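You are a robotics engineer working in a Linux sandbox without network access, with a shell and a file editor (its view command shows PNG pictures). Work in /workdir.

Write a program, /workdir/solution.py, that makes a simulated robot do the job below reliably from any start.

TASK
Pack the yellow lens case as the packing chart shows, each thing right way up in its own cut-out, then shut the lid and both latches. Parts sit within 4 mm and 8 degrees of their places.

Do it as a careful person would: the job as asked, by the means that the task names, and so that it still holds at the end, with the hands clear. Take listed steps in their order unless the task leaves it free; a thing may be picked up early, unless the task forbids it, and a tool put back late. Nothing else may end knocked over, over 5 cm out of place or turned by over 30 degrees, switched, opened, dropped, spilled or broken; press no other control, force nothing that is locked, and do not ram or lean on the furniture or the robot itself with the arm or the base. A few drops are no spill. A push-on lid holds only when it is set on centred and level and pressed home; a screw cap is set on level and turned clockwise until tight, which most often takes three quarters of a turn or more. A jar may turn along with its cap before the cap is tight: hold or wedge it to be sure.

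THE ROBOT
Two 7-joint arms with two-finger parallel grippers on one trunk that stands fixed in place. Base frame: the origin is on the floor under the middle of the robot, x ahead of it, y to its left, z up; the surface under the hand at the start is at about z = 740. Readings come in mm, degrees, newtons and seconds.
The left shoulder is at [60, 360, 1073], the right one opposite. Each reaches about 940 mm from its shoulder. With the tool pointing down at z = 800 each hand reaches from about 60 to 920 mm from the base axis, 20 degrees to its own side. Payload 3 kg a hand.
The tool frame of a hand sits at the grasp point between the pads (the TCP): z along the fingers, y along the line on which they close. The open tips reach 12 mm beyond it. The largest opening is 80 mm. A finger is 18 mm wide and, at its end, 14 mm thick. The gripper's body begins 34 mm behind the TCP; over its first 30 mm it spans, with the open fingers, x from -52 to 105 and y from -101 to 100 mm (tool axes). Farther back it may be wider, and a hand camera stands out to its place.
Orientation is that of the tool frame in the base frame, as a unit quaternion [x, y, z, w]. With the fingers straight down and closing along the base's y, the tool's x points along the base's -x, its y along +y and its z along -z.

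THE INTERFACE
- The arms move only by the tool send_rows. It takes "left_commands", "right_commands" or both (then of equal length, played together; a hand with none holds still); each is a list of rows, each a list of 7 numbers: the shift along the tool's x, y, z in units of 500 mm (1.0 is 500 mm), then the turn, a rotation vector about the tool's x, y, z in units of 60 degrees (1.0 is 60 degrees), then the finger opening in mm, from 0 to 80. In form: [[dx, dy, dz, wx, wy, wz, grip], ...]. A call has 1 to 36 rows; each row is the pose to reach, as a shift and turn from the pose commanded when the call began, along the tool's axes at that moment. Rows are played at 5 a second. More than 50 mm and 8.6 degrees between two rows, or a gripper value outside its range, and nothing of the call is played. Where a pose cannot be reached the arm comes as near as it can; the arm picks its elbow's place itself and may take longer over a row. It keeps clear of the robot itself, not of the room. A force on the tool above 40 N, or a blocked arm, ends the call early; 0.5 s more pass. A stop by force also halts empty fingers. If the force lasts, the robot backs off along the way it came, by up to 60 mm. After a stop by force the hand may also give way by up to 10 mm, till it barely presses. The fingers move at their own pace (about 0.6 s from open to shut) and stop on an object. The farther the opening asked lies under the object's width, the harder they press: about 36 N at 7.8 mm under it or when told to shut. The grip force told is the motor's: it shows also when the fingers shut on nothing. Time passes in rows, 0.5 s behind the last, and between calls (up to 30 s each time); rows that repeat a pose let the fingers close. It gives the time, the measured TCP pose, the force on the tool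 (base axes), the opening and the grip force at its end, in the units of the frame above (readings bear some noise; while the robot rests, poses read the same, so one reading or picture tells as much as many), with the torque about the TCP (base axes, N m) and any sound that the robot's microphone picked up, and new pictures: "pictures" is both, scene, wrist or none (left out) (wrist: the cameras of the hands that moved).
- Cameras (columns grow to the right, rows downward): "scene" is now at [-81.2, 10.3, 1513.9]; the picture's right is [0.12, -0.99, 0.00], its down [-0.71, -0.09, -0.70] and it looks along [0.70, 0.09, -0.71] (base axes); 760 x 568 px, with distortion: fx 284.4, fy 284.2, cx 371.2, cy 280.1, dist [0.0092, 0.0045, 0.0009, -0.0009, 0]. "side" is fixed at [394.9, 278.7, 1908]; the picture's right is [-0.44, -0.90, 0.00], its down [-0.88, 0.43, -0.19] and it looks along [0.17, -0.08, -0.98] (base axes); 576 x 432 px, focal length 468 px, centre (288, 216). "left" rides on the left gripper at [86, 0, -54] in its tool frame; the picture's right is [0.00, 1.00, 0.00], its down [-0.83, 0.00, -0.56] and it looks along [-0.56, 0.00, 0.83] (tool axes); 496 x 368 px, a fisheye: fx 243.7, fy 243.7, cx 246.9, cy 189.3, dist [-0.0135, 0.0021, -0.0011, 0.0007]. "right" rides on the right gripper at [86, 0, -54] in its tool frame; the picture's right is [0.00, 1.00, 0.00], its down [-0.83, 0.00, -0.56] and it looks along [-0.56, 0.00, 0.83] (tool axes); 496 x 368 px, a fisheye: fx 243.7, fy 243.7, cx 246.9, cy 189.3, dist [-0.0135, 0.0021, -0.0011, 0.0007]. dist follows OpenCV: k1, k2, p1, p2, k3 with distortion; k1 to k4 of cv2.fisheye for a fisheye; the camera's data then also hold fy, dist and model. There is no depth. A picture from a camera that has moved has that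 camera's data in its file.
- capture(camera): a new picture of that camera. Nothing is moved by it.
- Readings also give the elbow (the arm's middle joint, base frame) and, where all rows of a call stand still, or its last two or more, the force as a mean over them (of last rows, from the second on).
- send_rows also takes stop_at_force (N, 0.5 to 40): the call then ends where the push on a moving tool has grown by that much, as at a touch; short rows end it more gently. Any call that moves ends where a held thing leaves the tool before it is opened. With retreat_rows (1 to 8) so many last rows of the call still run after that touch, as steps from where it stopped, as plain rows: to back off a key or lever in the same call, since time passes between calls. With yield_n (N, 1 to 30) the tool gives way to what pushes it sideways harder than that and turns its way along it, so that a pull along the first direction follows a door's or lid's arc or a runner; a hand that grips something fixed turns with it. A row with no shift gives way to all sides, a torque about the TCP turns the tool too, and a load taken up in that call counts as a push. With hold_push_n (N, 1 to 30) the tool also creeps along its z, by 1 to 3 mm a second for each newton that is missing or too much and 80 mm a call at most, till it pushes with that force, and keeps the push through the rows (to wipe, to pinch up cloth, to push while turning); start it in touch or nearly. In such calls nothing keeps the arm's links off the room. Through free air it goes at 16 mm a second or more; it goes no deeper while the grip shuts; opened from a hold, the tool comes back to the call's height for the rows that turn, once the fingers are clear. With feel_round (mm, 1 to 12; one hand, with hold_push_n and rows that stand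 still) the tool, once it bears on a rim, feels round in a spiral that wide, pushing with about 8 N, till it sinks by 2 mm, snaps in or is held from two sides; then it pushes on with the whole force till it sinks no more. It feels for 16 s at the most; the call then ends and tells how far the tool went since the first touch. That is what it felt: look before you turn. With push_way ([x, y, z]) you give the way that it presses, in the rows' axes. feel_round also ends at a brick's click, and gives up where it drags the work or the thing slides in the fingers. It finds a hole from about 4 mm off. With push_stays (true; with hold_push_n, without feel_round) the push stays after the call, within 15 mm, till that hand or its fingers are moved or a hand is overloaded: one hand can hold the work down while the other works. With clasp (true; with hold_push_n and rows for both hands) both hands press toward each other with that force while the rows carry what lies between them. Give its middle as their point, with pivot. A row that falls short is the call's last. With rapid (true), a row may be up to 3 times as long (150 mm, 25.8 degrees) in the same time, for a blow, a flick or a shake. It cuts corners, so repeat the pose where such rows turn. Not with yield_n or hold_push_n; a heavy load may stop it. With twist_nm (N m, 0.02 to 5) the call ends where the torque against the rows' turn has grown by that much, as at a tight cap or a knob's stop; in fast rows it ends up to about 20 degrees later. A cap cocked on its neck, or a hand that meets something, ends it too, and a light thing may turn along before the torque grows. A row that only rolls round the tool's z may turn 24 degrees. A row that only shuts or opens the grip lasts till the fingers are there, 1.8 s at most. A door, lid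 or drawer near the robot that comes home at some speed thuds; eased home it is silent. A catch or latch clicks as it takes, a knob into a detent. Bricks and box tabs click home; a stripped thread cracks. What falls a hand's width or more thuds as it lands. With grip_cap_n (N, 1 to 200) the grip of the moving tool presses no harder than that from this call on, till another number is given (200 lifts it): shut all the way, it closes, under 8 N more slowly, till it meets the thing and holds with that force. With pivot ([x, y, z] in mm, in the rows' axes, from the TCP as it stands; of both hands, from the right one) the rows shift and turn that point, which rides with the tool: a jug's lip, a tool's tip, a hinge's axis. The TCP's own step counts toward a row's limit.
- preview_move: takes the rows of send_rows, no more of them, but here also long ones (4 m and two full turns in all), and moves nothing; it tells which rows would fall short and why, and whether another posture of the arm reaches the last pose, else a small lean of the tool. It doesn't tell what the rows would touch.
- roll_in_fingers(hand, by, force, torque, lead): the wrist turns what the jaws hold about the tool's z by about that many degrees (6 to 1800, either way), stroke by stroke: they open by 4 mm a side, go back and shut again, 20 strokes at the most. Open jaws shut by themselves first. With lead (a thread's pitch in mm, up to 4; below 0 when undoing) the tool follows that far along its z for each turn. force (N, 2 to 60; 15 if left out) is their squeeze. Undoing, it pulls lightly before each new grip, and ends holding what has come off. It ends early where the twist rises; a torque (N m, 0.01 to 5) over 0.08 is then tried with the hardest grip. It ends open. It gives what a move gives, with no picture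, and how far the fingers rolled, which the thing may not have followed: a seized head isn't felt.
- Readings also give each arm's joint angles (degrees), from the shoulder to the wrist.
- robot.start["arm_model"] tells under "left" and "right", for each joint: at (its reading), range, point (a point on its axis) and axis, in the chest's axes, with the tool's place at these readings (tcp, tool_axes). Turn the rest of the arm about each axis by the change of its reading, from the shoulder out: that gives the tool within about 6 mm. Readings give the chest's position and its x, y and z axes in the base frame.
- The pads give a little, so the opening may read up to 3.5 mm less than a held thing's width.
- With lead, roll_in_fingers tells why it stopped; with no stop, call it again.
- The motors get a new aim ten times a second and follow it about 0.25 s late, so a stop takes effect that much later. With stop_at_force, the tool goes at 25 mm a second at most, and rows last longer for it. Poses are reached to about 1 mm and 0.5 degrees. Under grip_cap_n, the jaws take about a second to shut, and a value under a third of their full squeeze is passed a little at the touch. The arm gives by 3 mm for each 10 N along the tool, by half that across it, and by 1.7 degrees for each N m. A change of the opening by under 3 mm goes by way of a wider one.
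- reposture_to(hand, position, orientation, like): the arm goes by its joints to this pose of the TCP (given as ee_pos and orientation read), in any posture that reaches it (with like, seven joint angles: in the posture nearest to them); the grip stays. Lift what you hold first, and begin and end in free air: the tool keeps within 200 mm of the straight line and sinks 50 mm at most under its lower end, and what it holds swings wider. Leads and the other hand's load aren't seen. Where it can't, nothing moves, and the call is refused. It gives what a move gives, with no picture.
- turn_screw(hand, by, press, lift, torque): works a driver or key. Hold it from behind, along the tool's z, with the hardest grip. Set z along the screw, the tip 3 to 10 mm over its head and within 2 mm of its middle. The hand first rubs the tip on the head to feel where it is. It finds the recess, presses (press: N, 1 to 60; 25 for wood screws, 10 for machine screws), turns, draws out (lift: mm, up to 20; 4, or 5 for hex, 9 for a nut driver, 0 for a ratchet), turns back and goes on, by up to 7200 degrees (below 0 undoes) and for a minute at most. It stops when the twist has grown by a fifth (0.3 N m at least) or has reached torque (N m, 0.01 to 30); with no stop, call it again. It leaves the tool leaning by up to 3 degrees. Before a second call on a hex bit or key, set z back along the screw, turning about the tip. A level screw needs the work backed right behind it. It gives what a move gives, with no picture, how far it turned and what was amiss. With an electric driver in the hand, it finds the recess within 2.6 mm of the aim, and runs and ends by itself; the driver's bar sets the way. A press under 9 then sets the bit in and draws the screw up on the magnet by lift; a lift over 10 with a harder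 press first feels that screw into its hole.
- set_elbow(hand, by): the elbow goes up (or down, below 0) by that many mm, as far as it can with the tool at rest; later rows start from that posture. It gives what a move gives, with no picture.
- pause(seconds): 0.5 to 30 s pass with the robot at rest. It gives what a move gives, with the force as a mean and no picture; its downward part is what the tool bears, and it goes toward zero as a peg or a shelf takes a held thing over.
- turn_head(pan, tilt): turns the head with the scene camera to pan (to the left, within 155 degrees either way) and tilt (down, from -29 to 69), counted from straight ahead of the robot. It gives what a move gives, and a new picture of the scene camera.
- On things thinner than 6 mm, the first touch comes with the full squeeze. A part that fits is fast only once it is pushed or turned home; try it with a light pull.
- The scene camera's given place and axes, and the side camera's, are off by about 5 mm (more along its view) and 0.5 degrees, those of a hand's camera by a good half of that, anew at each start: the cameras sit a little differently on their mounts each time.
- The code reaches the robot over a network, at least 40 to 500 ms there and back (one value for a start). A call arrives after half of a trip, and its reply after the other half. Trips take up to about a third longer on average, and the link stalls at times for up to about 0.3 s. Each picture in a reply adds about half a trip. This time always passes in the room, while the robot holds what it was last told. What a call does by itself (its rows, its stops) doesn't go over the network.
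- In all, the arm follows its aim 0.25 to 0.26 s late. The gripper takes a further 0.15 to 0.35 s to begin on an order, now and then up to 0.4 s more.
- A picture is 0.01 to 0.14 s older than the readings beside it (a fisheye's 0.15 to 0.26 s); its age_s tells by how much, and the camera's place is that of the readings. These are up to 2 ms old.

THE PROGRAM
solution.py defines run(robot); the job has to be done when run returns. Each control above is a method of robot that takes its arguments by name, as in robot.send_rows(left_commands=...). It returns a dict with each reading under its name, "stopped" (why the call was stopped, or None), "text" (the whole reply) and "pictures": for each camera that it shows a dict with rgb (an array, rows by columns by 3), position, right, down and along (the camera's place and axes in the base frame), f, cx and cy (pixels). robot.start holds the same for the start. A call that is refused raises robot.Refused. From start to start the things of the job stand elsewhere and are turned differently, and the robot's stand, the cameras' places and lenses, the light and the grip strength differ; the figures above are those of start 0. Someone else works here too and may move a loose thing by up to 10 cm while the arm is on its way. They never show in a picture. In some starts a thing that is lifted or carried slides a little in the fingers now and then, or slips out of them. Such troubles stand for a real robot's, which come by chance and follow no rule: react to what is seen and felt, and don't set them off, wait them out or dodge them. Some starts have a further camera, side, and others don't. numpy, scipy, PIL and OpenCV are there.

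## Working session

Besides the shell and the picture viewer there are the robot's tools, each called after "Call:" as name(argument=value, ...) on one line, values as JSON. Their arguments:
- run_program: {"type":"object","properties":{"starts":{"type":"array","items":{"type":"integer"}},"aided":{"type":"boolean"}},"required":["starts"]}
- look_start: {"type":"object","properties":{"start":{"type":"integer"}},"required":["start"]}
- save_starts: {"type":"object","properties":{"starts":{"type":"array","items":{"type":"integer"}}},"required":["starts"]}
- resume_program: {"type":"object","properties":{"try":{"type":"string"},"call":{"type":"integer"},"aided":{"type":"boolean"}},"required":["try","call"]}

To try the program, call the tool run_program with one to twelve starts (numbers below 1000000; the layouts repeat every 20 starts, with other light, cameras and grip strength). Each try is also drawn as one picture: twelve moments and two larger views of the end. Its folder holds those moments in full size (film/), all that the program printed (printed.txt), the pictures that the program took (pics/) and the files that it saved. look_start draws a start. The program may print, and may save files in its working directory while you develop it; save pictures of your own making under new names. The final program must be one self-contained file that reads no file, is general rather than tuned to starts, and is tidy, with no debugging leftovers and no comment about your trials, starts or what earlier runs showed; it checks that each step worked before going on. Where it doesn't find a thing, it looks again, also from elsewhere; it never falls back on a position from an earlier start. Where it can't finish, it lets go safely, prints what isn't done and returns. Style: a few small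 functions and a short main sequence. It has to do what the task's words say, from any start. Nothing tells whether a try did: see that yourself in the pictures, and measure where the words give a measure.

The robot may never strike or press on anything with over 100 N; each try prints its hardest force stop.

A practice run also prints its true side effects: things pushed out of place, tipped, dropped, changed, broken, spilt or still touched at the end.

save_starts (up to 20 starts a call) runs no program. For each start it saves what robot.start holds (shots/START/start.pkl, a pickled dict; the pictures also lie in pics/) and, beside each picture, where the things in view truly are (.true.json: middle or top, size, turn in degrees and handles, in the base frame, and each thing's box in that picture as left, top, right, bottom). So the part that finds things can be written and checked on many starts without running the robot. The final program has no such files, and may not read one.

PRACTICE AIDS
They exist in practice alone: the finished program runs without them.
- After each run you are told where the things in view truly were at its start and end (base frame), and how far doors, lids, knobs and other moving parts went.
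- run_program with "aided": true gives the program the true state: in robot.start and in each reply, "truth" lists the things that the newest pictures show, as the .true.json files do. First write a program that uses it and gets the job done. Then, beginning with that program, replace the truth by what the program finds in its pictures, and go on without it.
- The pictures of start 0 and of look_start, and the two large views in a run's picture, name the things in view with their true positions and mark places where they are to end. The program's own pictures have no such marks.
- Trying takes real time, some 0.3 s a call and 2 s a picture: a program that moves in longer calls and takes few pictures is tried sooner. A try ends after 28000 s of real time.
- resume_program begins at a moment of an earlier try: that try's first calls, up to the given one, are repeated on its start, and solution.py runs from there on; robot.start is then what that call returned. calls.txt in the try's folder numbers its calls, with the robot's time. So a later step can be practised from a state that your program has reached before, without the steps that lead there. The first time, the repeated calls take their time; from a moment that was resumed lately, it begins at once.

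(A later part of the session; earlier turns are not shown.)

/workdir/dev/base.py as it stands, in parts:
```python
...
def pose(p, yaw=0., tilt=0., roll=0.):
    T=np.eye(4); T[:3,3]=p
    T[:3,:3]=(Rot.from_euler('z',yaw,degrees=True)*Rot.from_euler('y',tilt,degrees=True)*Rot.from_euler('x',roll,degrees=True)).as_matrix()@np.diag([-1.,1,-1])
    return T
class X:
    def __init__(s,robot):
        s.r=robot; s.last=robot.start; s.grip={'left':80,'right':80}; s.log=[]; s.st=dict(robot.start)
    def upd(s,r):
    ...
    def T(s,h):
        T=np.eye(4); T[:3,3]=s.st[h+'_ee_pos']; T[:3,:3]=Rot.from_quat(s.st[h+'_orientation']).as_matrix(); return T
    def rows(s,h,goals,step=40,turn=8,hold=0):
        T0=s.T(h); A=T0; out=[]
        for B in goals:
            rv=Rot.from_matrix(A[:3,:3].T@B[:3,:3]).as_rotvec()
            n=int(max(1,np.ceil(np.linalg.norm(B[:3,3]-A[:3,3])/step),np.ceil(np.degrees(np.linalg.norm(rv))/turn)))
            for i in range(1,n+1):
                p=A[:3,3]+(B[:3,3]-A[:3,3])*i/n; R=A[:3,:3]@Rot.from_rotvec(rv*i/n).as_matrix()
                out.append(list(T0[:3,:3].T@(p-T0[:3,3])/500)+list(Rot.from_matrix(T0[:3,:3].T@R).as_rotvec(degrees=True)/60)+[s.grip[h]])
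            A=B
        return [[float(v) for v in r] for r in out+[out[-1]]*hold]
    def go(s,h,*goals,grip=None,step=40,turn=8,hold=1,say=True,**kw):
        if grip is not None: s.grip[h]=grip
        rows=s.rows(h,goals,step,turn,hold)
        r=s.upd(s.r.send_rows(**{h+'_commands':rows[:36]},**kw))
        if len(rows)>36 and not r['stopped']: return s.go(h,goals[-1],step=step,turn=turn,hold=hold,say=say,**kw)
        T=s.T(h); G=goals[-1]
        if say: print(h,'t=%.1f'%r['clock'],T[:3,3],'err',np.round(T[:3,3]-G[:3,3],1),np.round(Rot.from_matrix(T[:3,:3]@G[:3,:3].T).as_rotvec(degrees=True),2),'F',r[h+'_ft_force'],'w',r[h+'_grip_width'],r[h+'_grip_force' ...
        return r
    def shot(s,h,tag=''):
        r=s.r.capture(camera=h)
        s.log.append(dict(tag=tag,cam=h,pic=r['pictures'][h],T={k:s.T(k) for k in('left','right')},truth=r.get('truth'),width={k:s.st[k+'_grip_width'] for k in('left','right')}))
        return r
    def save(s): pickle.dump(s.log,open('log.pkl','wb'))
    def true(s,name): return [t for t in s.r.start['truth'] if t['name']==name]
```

```bash
cd /workdir; cat > dev/mont.py <<'E'
import cv2,numpy as np,pickle,sys
def mont(ims,cols,path,s=1,gain=1.0):
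    ims=[cv2.resize(i,None,fx=s,fy=s,interpolation=cv2.INTER_CUBIC) if s!=1 else i for i in ims]
    H=max(i.shape[0] for i in ims); W=max(i.shape[1] for i in ims)
    rows=(len(ims)+cols-1)//cols
    out=np.zeros((H*rows,W*cols,3),np.uint8)
    for k,i in enumerate(ims): out[k//cols*H:k//cols*H+i.shape[0],k%cols*W:k%cols*W+i.shape[1]]=i
    if gain!=1: out=(255*(out/255.)**(1/gain)).astype(np.uint8)
    cv2.imwrite(path,out[...,::-1])
E
cd dev; python3 - <<'E'
from mont import *
import glob
L=pickle.load(open(glob.glob('../runs/003_start6/**/log.pkl',recursive=True)[0],'rb'))
print([(i,l['tag']) for i,l in enumerate(L)])
mont([l['pic']['rgb'][::-1,::-1] for l in L[1:13]],4,'../pics/a.png',gain=1.4)
mont([l['pic']['rgb'][::-1,::-1] for l in L[13:23]+L[33:35]],4,'../pics/b.png',gain=1.4)
mont([l['pic']['rgb'][::-1,::-1] for l in L[23:33]+L[35:37]],4,'../pics/c.png',gain=1.0)
E
```

```text
[(0, ''), (1, 'case'), (2, 'case'), (3, 'case'), (4, 'case'), (5, 'case'), (6, 'case'), (7, 'case'), (8, 'case'), (9, 'case'), (10, 'case'), (11, 'case'), (12, 'case'), (13, 'case'), (14, 'case'), (15, 'case'), (16, 'case'), (17, 'case'), (18, 'case'), (19, 'case'), (20, 'case'), (21, 'case'), (22, 'case'), (23, 'wide lens'), (24, 'portrait lens'), (25, 'fisheye lens'), (26, 'air blower'), (27, 'flash unit'), (28, 'orange battery'), (29, 'orange battery'), (30, 'filter wallet'), (31, 'card holder'), (32, 'lens brush'), (33, 'chart'), (34, 'fingers'), (35, 'fingers'), (36, 'fingers'), (37, 'fingers')]
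```

View /workdir/pics/a.png

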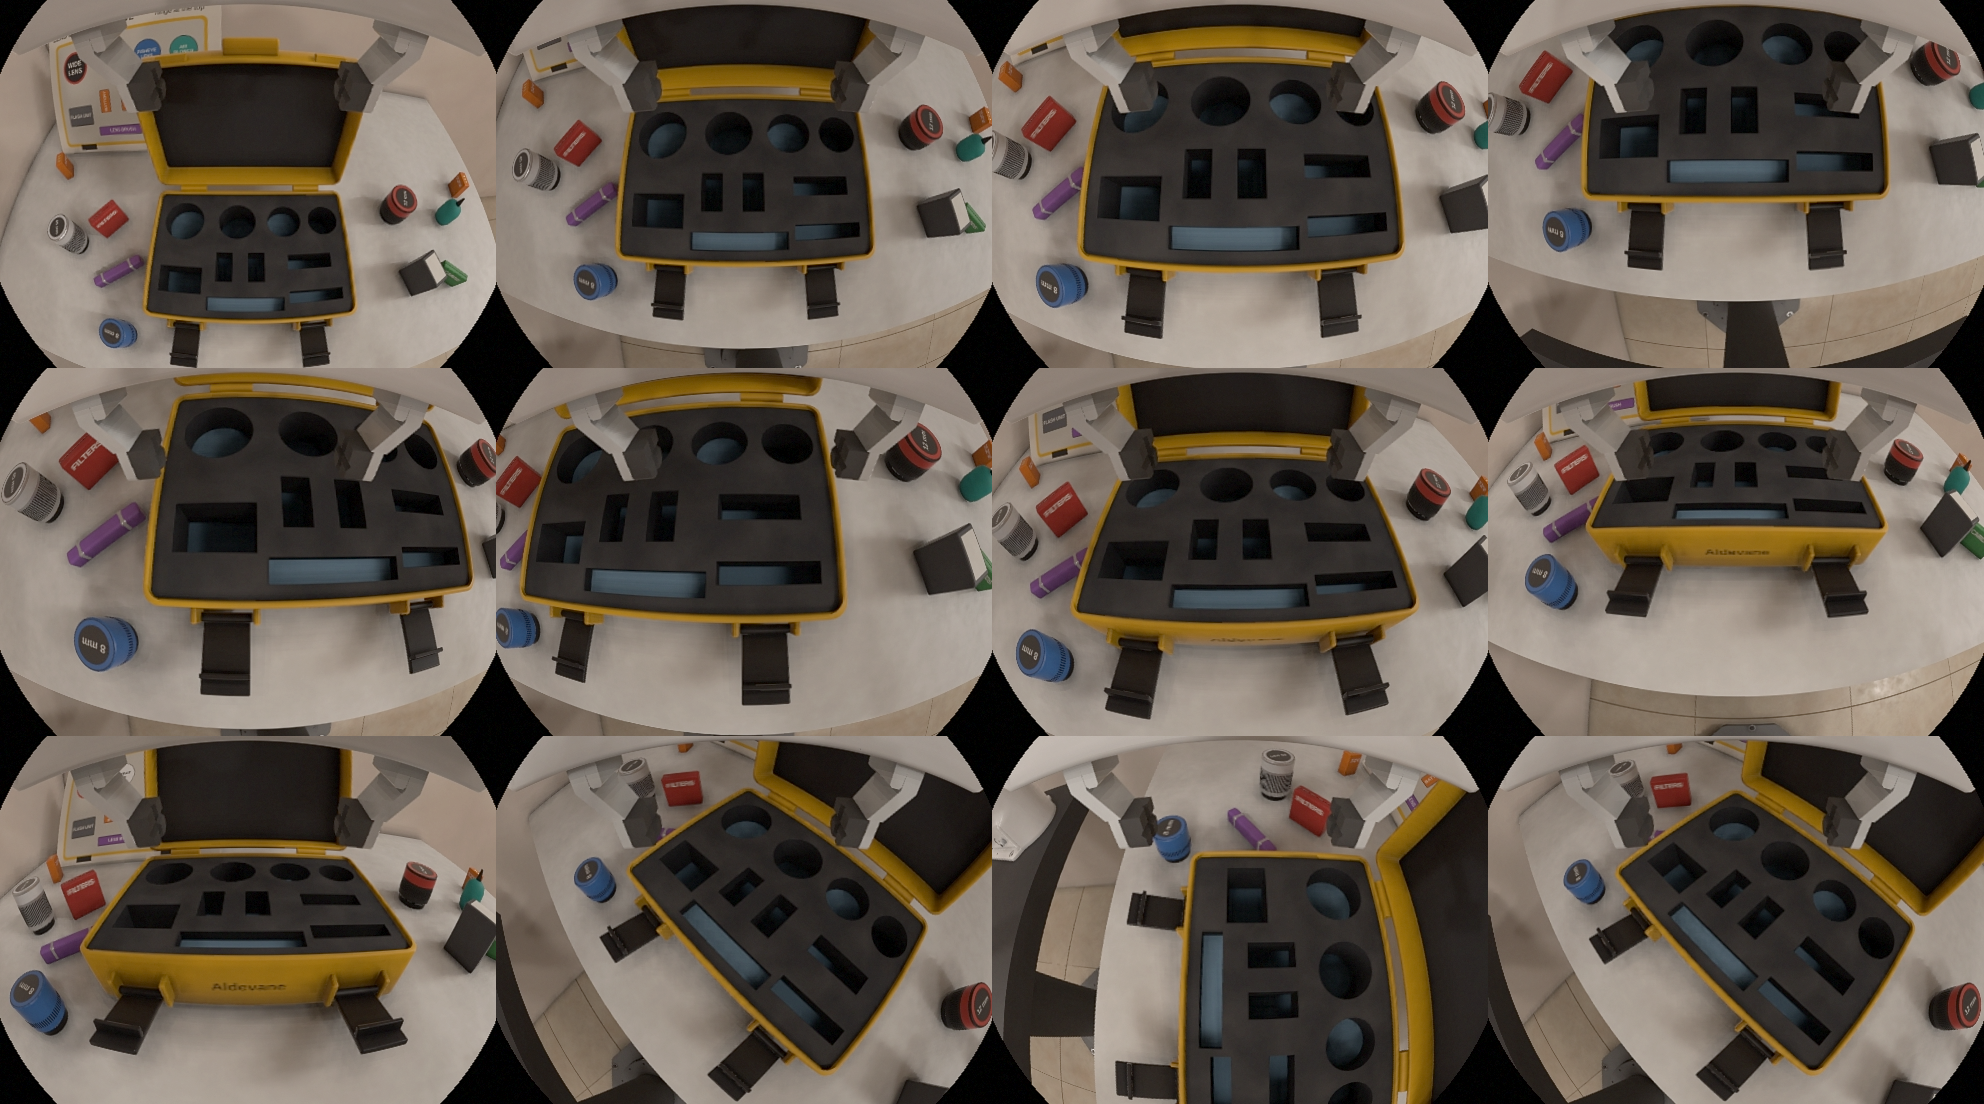

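View /workdir/pics/b.png

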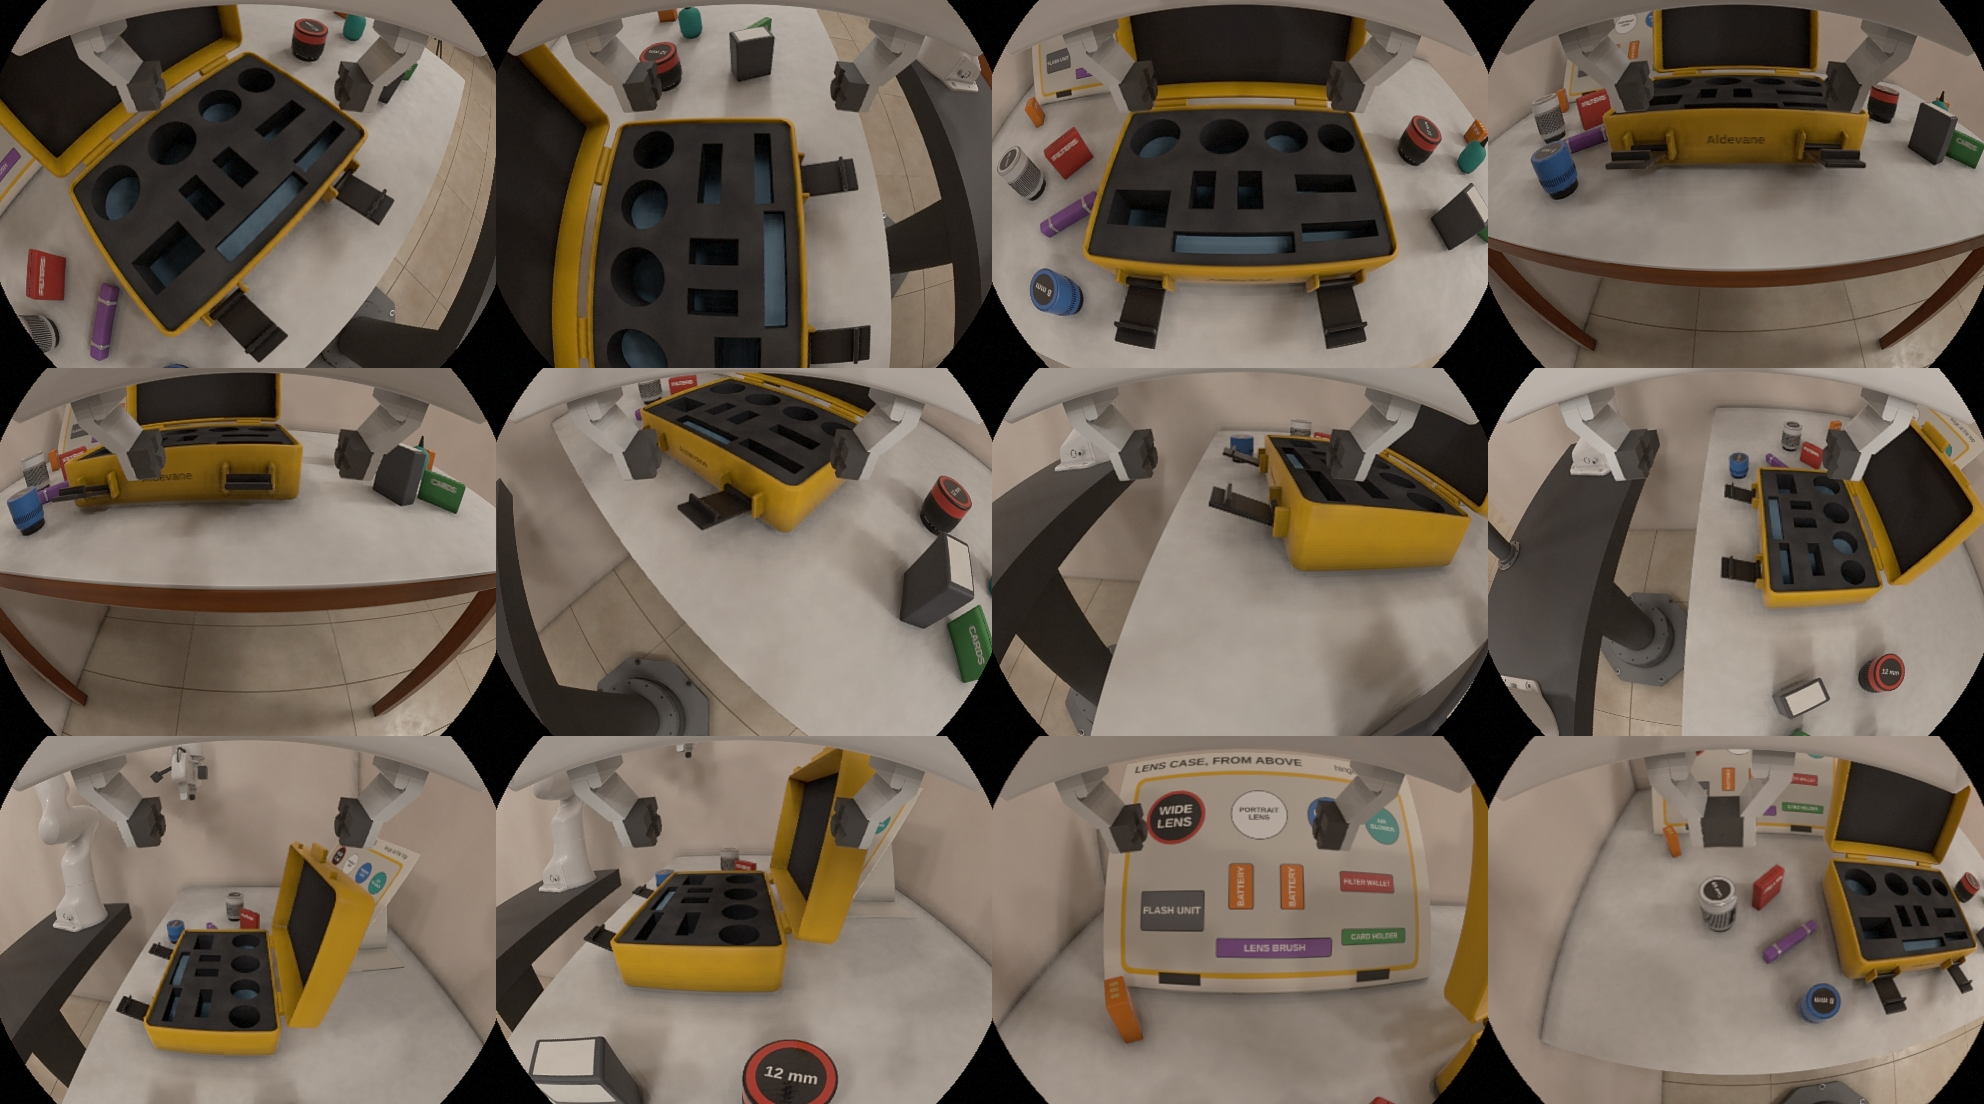

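View /workdir/pics/c.png

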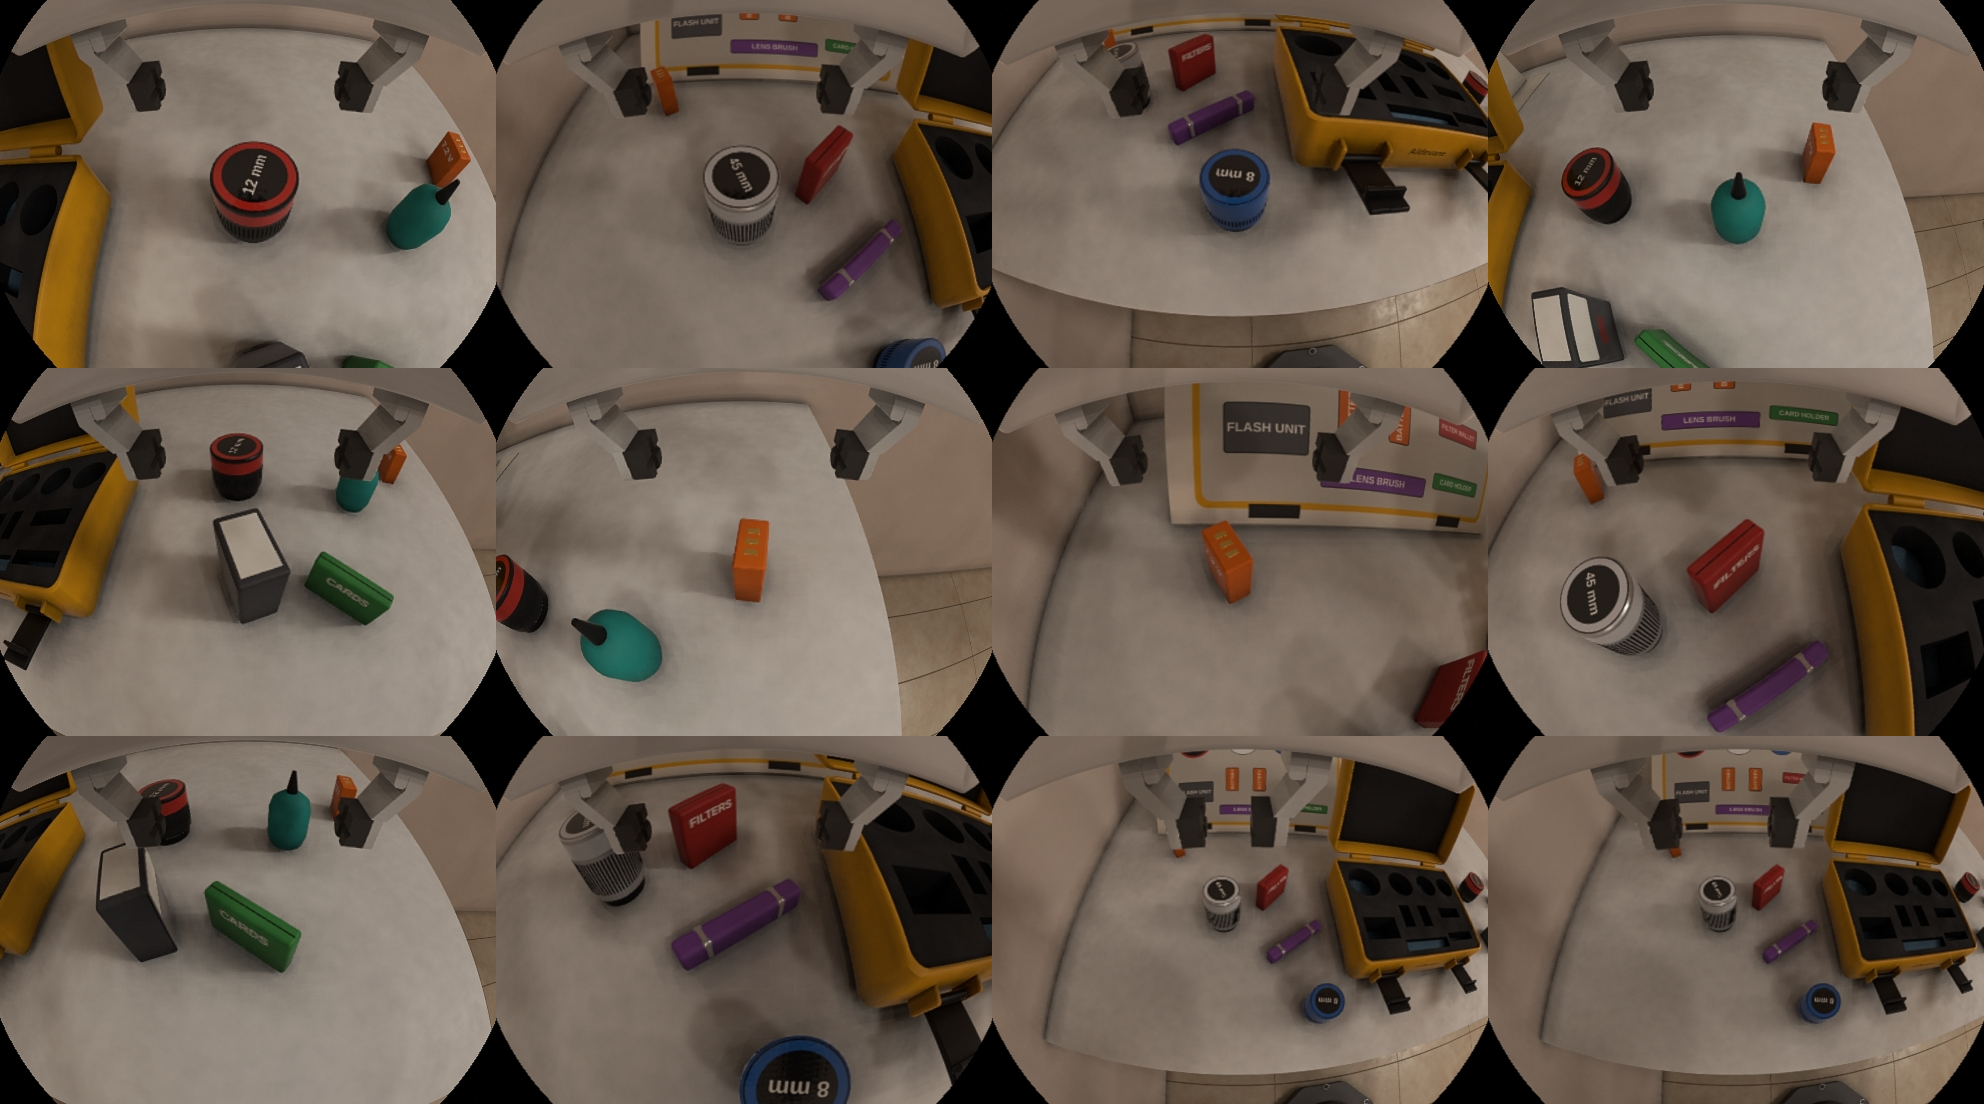

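```bash
cd /workdir/dev; cat > cam.py <<'E'
import numpy as np, cv2, pickle
from scipy.spatial.transform import Rotation as Rot
from scipy.ndimage import map_coordinates
from scipy.optimize import least_squares
def proj(pic,P,corr=np.zeros(6)):
    R=np.array([pic['right'],pic['down'],pic['along']])
    Q=(np.asarray(P,float)-pic['position'])@R.T
    Q=(Q-corr[:3])@Rot.from_rotvec(corr[3:6],degrees=True).as_matrix()
    x,y,z=Q[...,0],Q[...,1],Q[...,2]; d=pic.get('dist',[0]*5)
    if pic.get('model')=='fisheye':
        r=np.hypot(x,y)+1e-9; t=np.arctan2(r,z); s=t*(1+d[0]*t**2+d[1]*t**4+d[2]*t**6+d[3]*t**8)/r; u,v=x*s,y*s
    else:
        x,y=x/z,y/z; r2=x*x+y*y; k=1+d[0]*r2+d[1]*r2**2+d[4]*r2**3
        u=x*k+2*d[2]*x*y+d[3]*(r2+2*x*x); v=y*k+d[2]*(r2+2*y*y)+2*d[3]*x*y
    if len(corr)>6: u=u*(1+corr[6]); v=v*(1+corr[6])
    return np.stack([pic['f']*u+pic['cx'],pic.get('fy',pic['f'])*v+pic['cy']],-1)
def ortho(pic,o,u,v,nu,nv,corr=np.zeros(6)):
    P=np.array(o,float)+np.arange(nu)[None,:,None]*np.array(u)+np.arange(nv)[:,None,None]*np.array(v)
    m=proj(pic,P,corr).astype(np.float32)
    return cv2.remap(pic['rgb'],m[...,0],m[...,1],cv2.INTER_CUBIC)
def grid(im,o,step,ppm,sx,sy):
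    im=im.copy()
    for k in range(im.shape[1]):
        val=o[0]+sx*k/ppm
        if abs(val/step-round(val/step))<1e-6:
            im[::3,k]=(255,255,0); cv2.putText(im,'%d'%round(val),(k+1,10),0,.35,(0,255,255))
    for k in range(im.shape[0]):
        val=o[1]+sy*k/ppm
        if abs(val/step-round(val/step))<1e-6:
            im[k,::3]=(255,255,0); cv2.putText(im,'%d'%round(val),(0,k-1),0,.35,(0,255,255))
    return im
E
python3 - <<'E'
from cam import *; from mont import *
L=pickle.load(open('../runs/003_start6/log.pkl','rb'))
c=np.array([557,48,0])
im=ortho(L[2]['pic'],c+[120,150,803],[0,-.25,0],[-.25,0,0],1200,920)
im=(255*(im/255.)**.55).astype(np.uint8)
mont([grid(im,(150,120),20,4,-1,-1)],1,'../pics/a.png')
for l in L[1:4]+L[24:26]:
    p=l['pic'];T=l['T'][l['cam']]; print(T[:3,:3].T@(p['position']-T[:3,3]),T[:3,:3].T@p['along'],T[:3,:3].T@p['right'],p['age_s'])
E
```

```text
[ 86.500337    -0.13699933 -54.999663  ] [-5.60400336e-01  4.35599329e-04  8.28199664e-01] [-0.0017     0.9999972 -0.0017   ] 0.184
[ 86.88799962   0.14803249 -54.95765286] [-5.60811017e-01  5.16254840e-04  8.27971658e-01] [-6.18426750e-04  1.00000357e+00 -1.02152919e-03] 0.197
[ 86.64061441   0.24858821 -55.15434832] [-5.60964258e-01  7.16613460e-04  8.27809258e-01] [-3.02323034e-04  1.00000295e+00 -1.01269463e-03] 0.177
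[ 8.6000028e+01  7.2000028e-02 -5.4100000e+01] [-0.56009908 -0.0010202   0.8284    ] [-1.7999984e-03  9.9999840e-01  2.0000000e-04] 0.17
[ 86.22055559   0.21111778 -53.85555889] [-5.61330413e-01  2.77321654e-04  8.27561339e-01] [-4.97420052e-04  1.00003599e+00 -6.17994840e-04] 0.184
```

View /workdir/pics/a.png

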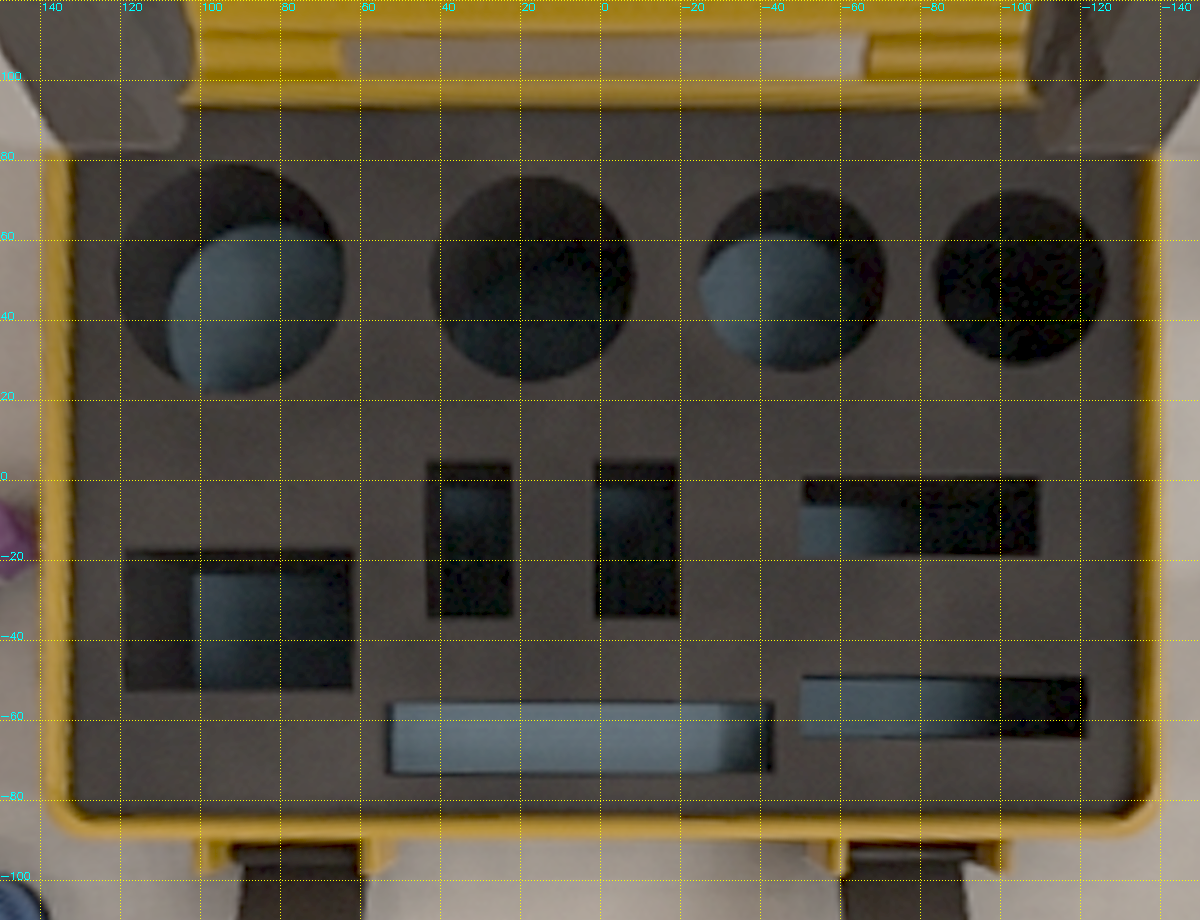

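```bash
cd /workdir/dev; cat > ba.py <<'E'
from cam import *; from mont import *
import sys
L=pickle.load(open(sys.argv[1],'rb'))
c=np.array([557,48,0.])
H=[[50,92,57],[50,17,51.5],[50,-48,46.5],[50,-105,43],[-35,90,35,57],[-15,32,39,21],[-15,-9,39,21],[-9,-80,19,59],[-57,-86,15,71],[-64,5,18,97]]
def outline(h,z):
    if len(h)==3:
        a=np.linspace(0,2*np.pi,40,endpoint=False); n=np.c_[np.cos(a),np.sin(a),0*a]
        return np.array([h[0],h[1],z])+n*h[2]/2,n
    P=[];N=[]
    for ax in(0,1):
        for s in(-1,1):
            for t in np.linspace(-.38,.38,9):
                p=np.array([h[0],h[1],z],float);p[ax]+=s*h[2+ax]/2;p[1-ax]+=t*h[3-ax];n=np.zeros(3);n[ax]=s;P.append(p);N.append(n)
    return np.array(P),np.array(N)
def unpack(x):
    k=7;hs=[]
    for h in H: hs.append(x[k:k+len(h)]);k+=len(h)
    return x[:6],x[6],hs
def model(x):
    corr,z,hs=unpack(x); o=[outline(h,z) for h in hs]
    return np.vstack([a for a,b in o])+c,np.vstack([b for a,b in o])
x=np.r_[np.zeros(6),802,np.concatenate(H)]
views=[l for i,l in enumerate(L) if i in(1,2,3,4,5,6,7,10,11,12,13,14,15,20)]
for it,rng in enumerate([6,4,2,1.5,1.5]):
    P,N=model(x); obs=[]
    for l in views:
        pic=l['pic']; g=cv2.GaussianBlur(pic['rgb'].astype(np.float32),(0,0),.6)[...,0]
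        p=proj(pic,P,x[:6]); t=proj(pic,P+np.cross(N,[0,0,1])*.1,x[:6])-p; t/=np.linalg.norm(t,axis=1)[:,None]
        n=np.c_[t[:,1],-t[:,0]]; n*=np.sign(((proj(pic,P+N*.1,x[:6])-p)*n).sum(1))[:,None]
        s=np.arange(-rng-1,rng+1.01,.25); q=p[:,None]+s[None,:,None]*n[:,None]
        v=map_coordinates(g,[q[...,1],q[...,0]],order=3,mode='nearest'); d=v[:,4:]-v[:,:-4]; s2=s[2:-2]
        k=d.argmax(1); i=np.arange(len(k)); kk=np.clip(k,1,d.shape[1]-2)
        a,b,e=d[i,kk-1],d[i,kk],d[i,kk+1]; off=s2[kk]+.25*.5*(a-e)/(a-2*b+e-1e-9)
        far=((P-pic['position'])*N).sum(1)
        ok=(k==kk)&(b>2.5)&(v.max(1)<60)&(p[:,1]>5)&(p[:,1]<340)&(np.abs(p[:,0]-247)<200)&~((p[:,1]>245)&(abs(p[:,0]-247)>75))
        if len(sys.argv)>2: ok&=far>0
        obs.append((pic,ok,(p+off[:,None]*n)[ok],n[ok]))
    def res(x):
        P,N=model(x); return np.concatenate([((proj(pic,P[ok],x[:6])-q)*n).sum(1) for pic,ok,q,n in obs])
    r=least_squares(res,x,loss='cauchy',f_scale=.3); x=r.x
    print(it,len(r.fun),np.median(abs(r.fun)))
corr,z,hs=unpack(x); print(corr.round(2),z)
for h in hs: print(h.round(2))
k=0
for pic,ok,q,n in obs: print(ok.sum(),np.median(abs(r.fun[k:k+ok.sum()])).round(2),end='; '); k+=ok.sum()
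np.save('ba.npy',x)
E
python3 ba.py ../runs/003_start6/log.pkl;python3 ba.py ../runs/003_start6/log.pkl far
```

```text
0 4239 0.1756025990571044
1 4274 0.17507600118772942
2 4276 0.17502464877155544
3 4281 0.1743439712131654
4 4281 0.17430973126809632
[ 0.87 -1.02  0.73 -0.12  0.01  0.08] 800.0697562514381
[51.38 94.09 58.01]
[51.37 18.12 52.01]
[ 51.25 -47.8   47.08]
[  51.21 -104.77   43.97]
[-34.45  92.33  36.3   58.33]
[-14.52  34.26  40.12  22.23]
[-14.53  -7.76  40.22  22.17]
[ -8.65 -79.64  20.24  59.95]
[-56.68 -85.7   16.48  72.03]
[-64.53   6.4   18.7   98.55]
344 0.14; 335 0.2; 291 0.3; 221 0.15; 232 0.24; 278 0.19; 311 0.14; 336 0.19; 285 0.21; 346 0.11; 346 0.13; 303 0.17; 348 0.18; 305 0.2; 0 2508 0.16968130088022038
1 2459 0.16859287447643662
2 2546 0.1692272041120307
3 2551 0.1688856293627495
4 2552 0.1705379023857138
[ 0.86 -0.99  1.04 -0.1   0.01  0.05] 799.814625402798
[51.36 94.13 57.88]
[51.33 18.12 51.96]
[ 51.24 -47.75  47.08]
[  51.12 -104.7    44.12]
[-34.5   92.46  36.32  57.95]
[-3.73 34.27 18.54 22.13]
[ 4.29 -7.84  2.57 22.15]
[ -3.4  -79.65   9.87  59.88]
[-56.6  -85.73  16.52  71.98]
[-64.51   6.39  18.7   98.49]
213 0.15; 214 0.19; 179 0.24; 129 0.18; 123 0.22; 164 0.2; 170 0.14; 203 0.17; 184 0.19; 209 0.13; 200 0.13; 184 0.16; 209 0.15; 171 0.2; 
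```

```bash
cd /workdir/dev; python3 - <<'E'
from cam import *; from mont import *
L=pickle.load(open('../runs/003_start6/log.pkl','rb'))
corr=np.load('ba.npy')[:6]
c=np.array([562.4,48.2,740])
im=ortho(L[22]['pic'],c+[-120,-140,290],[1/3,0,0],[0,0,-1/3],960,900,corr)
a=grid((255*(im/255.)**.65).astype(np.uint8),(-120,290),20,3,1,-1)
im=ortho(L[19]['pic'],c+[-170,-100,80],[1/6,0,0],[0,0,-1/6],540,450,corr)
b=grid((255*(im/255.)**.5).astype(np.uint8),(-170,80),10,6,1,-1)
im=ortho(L[6]['pic'],c+[-85,-40,42],[0,-1/6,0],[-1/6,0,0],540,450,corr)
d=grid((255*(im/255.)**.5).astype(np.uint8),(-40,-85),10,6,-1,-1)
mont([np.hstack([a,np.vstack([b,d])])],1,'../pics/a.png')
E
```

```text
(no output)
```

View /workdir/pics/a.png

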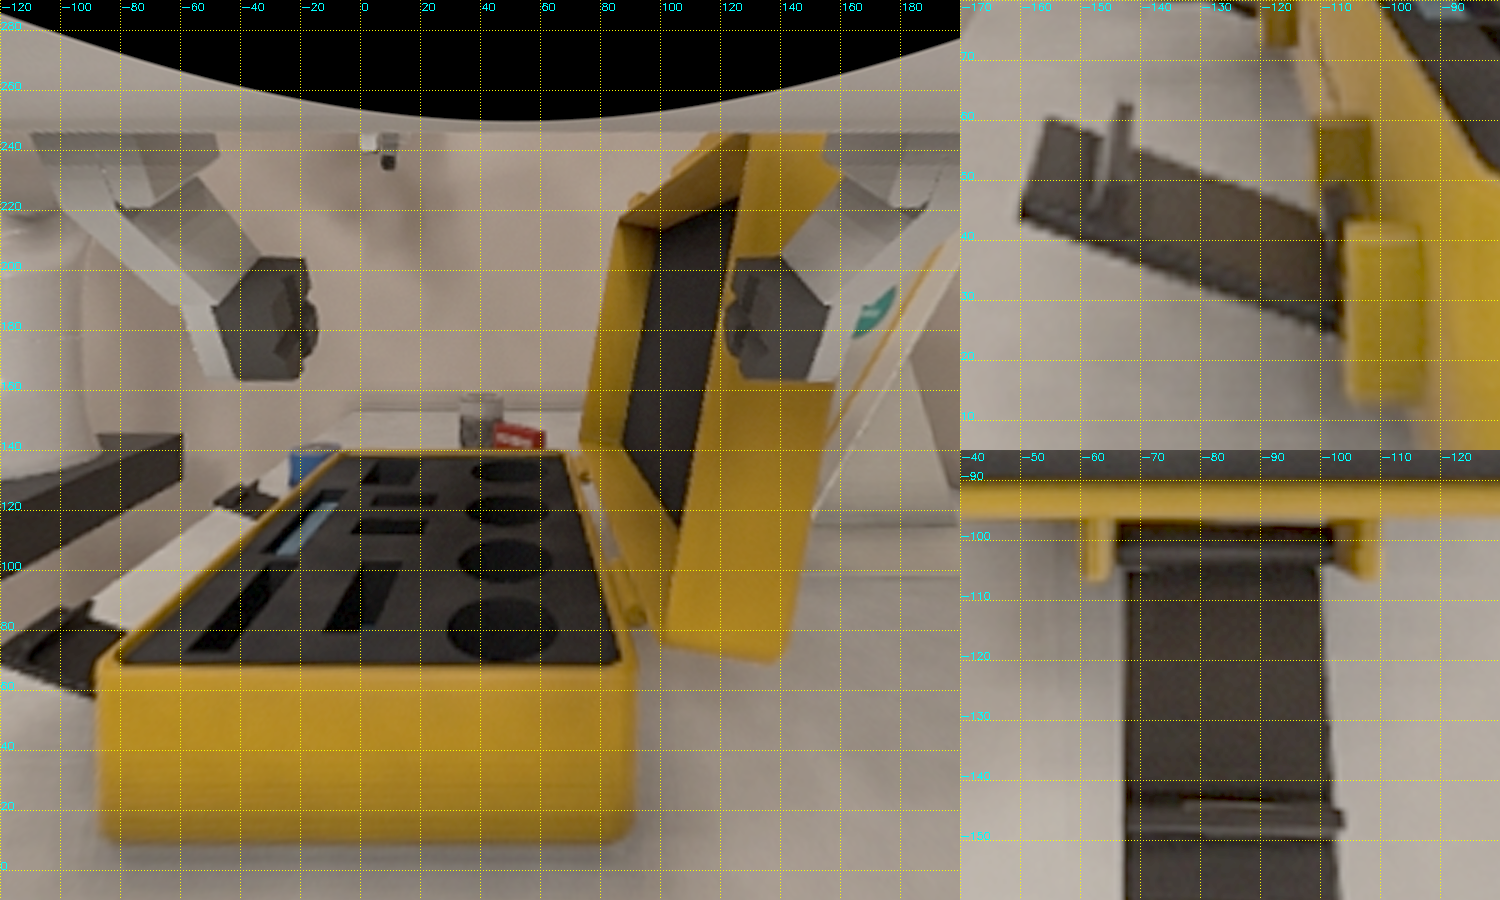

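```bash
cd /workdir/dev; python3 - <<'E'
s=open('base.py').read()
s=s.replace("s.st=dict(robot.start)","s.st=dict(robot.start); s.cmd={h:s.T(h) for h in('left','right')}")
s=s.replace("T0=s.T(h); A=T0; out=[]","T0=s.cmd[h]; A=T0; out=[]")
s=s.replace("        if len(rows)>36 and","""        w=np.array(rows[:36][-1]); D=np.eye(4); D[:3,3]=w[:3]*500; D[:3,:3]=Rot.from_rotvec(w[3:6]*60,degrees=True).as_matrix()
        s.cmd[h]=s.T(h) if r['stopped'] else s.cmd[h]@D
        if len(rows)>36 and""")
open('base.py','w').write(s)
E
cat > e2.py <<'E'
def run(robot):
    x=X(robot)
    c=np.array(x.true('yellow lens case')[0]['centre'])+[5.4,.2,0]; c[2]=740
    x.go('left',pose([450,400,1100]))
    h='right'
    for p in ([0,0,300],[-40,0,160],[-40,-200,160],[-40,-200,260],[-40,-200,160]):
        x.go(h,pose(c+p),hold=0)
        x.go(h,pose(c+p),hold=0)
        x.go(h,pose(c+p),hold=8)
    print('fine')
    p=c+[-40,-200,160]
    for d in ([.5,0,0],[.5,0,0],[1,0,0],[1,0,0],[-1,0,0],[-1,0,0],[-1,0,0],[0,.5,0],[0,.5,0],[0,1,0],[0,1,0],[0,-1,0],[0,-1,0],[0,-1,0],[0,0,-1],[0,0,-1],[0,0,-2],[0,0,-5],[0,0,-10]):
        p=p+d; print(d,end=' '); x.go(h,pose(p),hold=1)
    print('slow')
    for st in (40,20,10,5):
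        x.go(h,pose(p+[0,0,60]),step=st); x.go(h,pose(p),step=st)
    x.go(h,pose(p+[0,0,60])); x.go(h,pose(p),step=10,stop_at_force=5)
    x.go(h,pose(c+[0,0,330]))
    x.go(h,pose(c+[150,0,330])); x.shot(h,'tab')
    x.go(h,pose(c+[150,0,330],45)); x.shot(h,'tab')
    x.go(h,pose(c+[150,-30,330],90)); x.shot(h,'tab')
    x.go(h,pose(c+[150,0,330],0))
    def tab(a,u=206,v=16):
        a=np.radians(a); return c+[100-u*np.cos(a)+v*np.sin(a),0,64+u*np.sin(a)+v*np.cos(a)]
    x.go(h,pose(tab(100)+[0,0,6]),step=10,stop_at_force=8); x.shot(h,'tab')
    x.go(h,x.cmd[h],grip=0,grip_cap_n=15,hold=6); x.shot(h,'tab')
    a0=100
    for a in (90,80,60,40):
        x.go(h,*[pose(tab(b)+[0,0,6],0,-(100-b)*.4) for b in np.arange(a0-2,a-1,-2)],hold=4); a0=a
        r=x.shot('scene'); print([t['now'] for t in r['truth'] if 'lid' in t['name']])
        r=x.go(h,x.cmd[h],grip=80,hold=6); print(r['text'][-200:])
        r=x.shot('scene'); n=[t['now'] for t in r['truth'] if 'lid' in t['name']]; print(n)
        x.shot(h,'tab')
        if abs(n[0]-a)>5: break
        x.go(h,x.cmd[h],grip=0,hold=6)
    x.save()
E
cat base.py e2.py > ../solution.py
```

```text
(no output)
```

Call:
run_program(starts=[6], aided=true)

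```text
start 6: the program ran to its end; ended at 92 s after 62 calls; force stops 0; side effects: none; picture: runs/004_start6/film.png
truly, at the start (base frame, mm): wide lens middle [642.0, -220.0, 770.0], turned -17.0 degrees; portrait lens middle [574.0, 366.0, 778.0], turned -156.0 degrees; fisheye lens middle [431.0, 239.0, 765.0], turned 82.0 degrees; air blower middle [619.0, -354.0, 783.0], turned 177.0 degrees; flash unit middle [509.0, -234.0, 777.0], turned 20.0 degrees; orange battery middle [686.0, -435.0, 767.0], turned -97.0 degrees; orange battery middle [738.0, 465.0, 767.0], turned 119.0 degrees; filter wallet middle [617.0, 291.0, 769.0], turned 136.0 degrees; card holder middle [497.0, -315.0, 763.0], turned 53.0 degrees; lens brush middle [531.0, 262.0, 751.0], turned -56.0 degrees; left lens case latch middle [431.0, 133.0, 776.0], turned to 70.0 degrees (shut 0.0, open 70.0); lens case lid middle [713.0, 48.0, 898.0], turned to 100.0 degrees (shut 0.0, open 100.0); yellow lens case middle [557.0, 48.0, 772.0], turned -90.0 degrees; right lens case latch middle [431.0, -37.0, 776.0], turned to 70.0 degrees (shut 0.0, open 70.0); packing chart middle [889.0, 311.0, 873.0], turned -91.0 degrees
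truly, at the end (base frame, mm): wide lens middle [642.0, -220.0, 770.0], turned -17.0 degrees; portrait lens middle [574.0, 366.0, 778.0], turned -156.0 degrees; fisheye lens middle [431.0, 239.0, 765.0], turned 82.0 degrees; air blower middle [619.0, -354.0, 783.0], turned 177.0 degrees; flash unit middle [509.0, -234.0, 777.0], turned 20.0 degrees; orange battery middle [686.0, -435.0, 767.0], turned -97.0 degrees; orange battery middle [738.0, 465.0, 767.0], turned 119.0 degrees; filter wallet middle [617.0, 291.0, 769.0], turned 136.0 degrees; card holder middle [497.0, -315.0, 763.0], turned 53.0 degrees; lens brush middle [531.0, 262.0, 751.0], turned -56.0 degrees; lens case lid middle [714.0, 48.0, 898.0], turned to 100.0 degrees (shut 0.0, open 100.0); yellow lens case middle [557.0, 48.0, 772.0], turned -90.0 degrees; left lens case latch middle [431.0, 133.0, 776.0], turned to 70.0 degrees (shut 0.0, open 70.0); right lens case latch middle [432.0, -37.0, 776.0], turned to 70.0 degrees (shut 0.0, open 70.0); packing chart middle [889.0, 311.0, 873.0], turned -91.0 degrees
truly, parts that move: left lens case latch turns from 0 (shut) to 70 (open) degrees: 70 at the start, 70 to 70 on the way, 70 at the end; lens case lid turns from 0 (shut) to 100 (open) degrees: 100 at the start, 90.5 to 100 on the way, 100 at the end; right lens case latch turns from 0 (shut) to 70 (open) degrees: 70 at the start, 70 to 70 on the way, 70 at the end
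=45.2 [ 521.4 -152.2  897.3] err [-1.  -0.4  1.3] [0.   0.   0.11] F [-0.4, 1.1, -0.7] w 79.7 0.0  
[0, 0, -5] right t=46.3 [ 521.5 -152.2  892.3] err [-0.9 -0.4  1.3] [0. 0. 0.] F [-0.9, -0.5, -0.1] w 79.7 0.1  
[0, 0, -10] right t=47.3 [ 520.5 -152.2  881.2] err [-1.9 -0.4  0.2] [0. 0. 0.] F [-0.4, 0.4, 0.2] w 79.7 0.0  
slow
right t=48.5 [ 521.6 -150.4  943.3] err [-0.8  1.4  2.3] [0. 0. 0.] F [0.1, -0.7, -0.2] w 79.7 0.1  
right t=49.8 [ 520.2 -151.9  881.5] err [-2.2 -0.1  0.5] [0. 0. 0.] F [0.1, -0.3, 0.6] w 79.7 0.2  
right t=51.2 [ 522.7 -152.5  941.2] err [ 0.3 -0.7  0.2] [0. 0. 0.] F [-0.5, -0.9, 0.0] w 79.7 0.1  
right t=52.6 [ 522.6 -152.3  882.5] err [ 0.2 -0.5  1.5] [0. 0. 0.] F [0.4, -0.1, -0.3] w 79.7 0.0  
right t=54.7 [ 521.8 -153.2  941.5] err [-0.6 -1.4  0.5] [0. 0. 0.] F [1.0, -0.5, 0.1] w 79.7 0.1  
right t=56.7 [ 523.3 -150.3  879.9] err [ 0.9  1.5 -1.1] [0.   0.   0.11] F [0.3, 0.4, -0.4] w 79.7 0.0  
right t=59.9 [ 521.9 -151.8  942.4] err [-0.5  0.   1.4] [0. 0. 0.] F [-0.4, 0.5, -0.4] w 79.7 0.1  
right t=63.2 [ 523.1 -150.3  881.1] err [0.7 1.5 0.1] [0.   0.   0.11] F [-0.9, 0.1, 0.2] w 79.7 0.0  
right t=64.4 [ 522.3 -154.8  941. ] err [-0.1 -3.   0. ] [0. 0. 0.] F [0.4, 1.3, -0.3] w 79.7 0.0  
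right t=67.6 [ 521.8 -152.3  880.7] err [-0.6 -0.5 -0.3] [0. 0. 0.] F [-0.7, 0.6, 0.4] w 79.7 0.0  
right t=69.9 [ 560.2   48.9 1068.9] err [-2.2  0.7 -1.1] [-0.11  0.    0.  ] F [-0.7, -0.3, 0.4] w 79.7 0.0  
right t=71.6 [ 715.    49.9 1070.8] err [2.6 1.7 0.8] [0. 0. 0.] F [-0.6, -0.3, 0.2] w 79.7 0.0  
right t=73.8 [ 712.2   47.6 1070. ] err [-0.2 -0.6  0. ] [-0.11 -0.04 -0.08] F [0.2, 0.3, 0.3] w 79.7 0.0  
right t=76.1 [ 712.9   17.4 1071. ] err [ 0.5 -0.8  1. ] [-0.24 -0.08  0.16] F [-0.1, -0.4, 0.2] w 79.7 0.1  
right t=79.5 [ 713.1   49.3 1070.8] err [0.7 1.1 0.8] [0.   0.   0.11] F [0.0, 0.0, -0.6] w 79.7 0.0  
right t=82.7 [ 713.9   48.  1011. ] err [-0.  -0.2  0.9] [0. 0. 0.] F [-0.3, -0.2, 0.0] w 79.7 0.0  
right t=86.1 [ 713.8   48.1 1010.7] err [-0.1 -0.1  0.6] [0. 0. 0.] F [0.6, 2.4, -0.1] w 60.0 13.6  
right t=88.8 [ 679.6   48.4 1016.5] err [1.2 0.2 0.5] [ 0.   -0.36  0.  ] F [1.4, -2.4, 0.9] w 60.0 16.2  
[90.5]
right t=91.2 [ 678.7   49.3 1016.4] err [0.3 1.1 0.4] [ 0.   0.1 -0. ] F [0.1, 0.7, -0.7] w 80.0 0.0  
1275.2]
right joints allow a turn about the tool's z of: [90.0, -260.0]
chest position: [-0.0, -0.0, 1072.9]
chest axes: [[1.0, 0.0, 0.0], [0.0, 1.0, 0.0], [0.0, 0.0, 1.0]]
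head pan, tilt: [0.9, 48.4]
[100.0]
```

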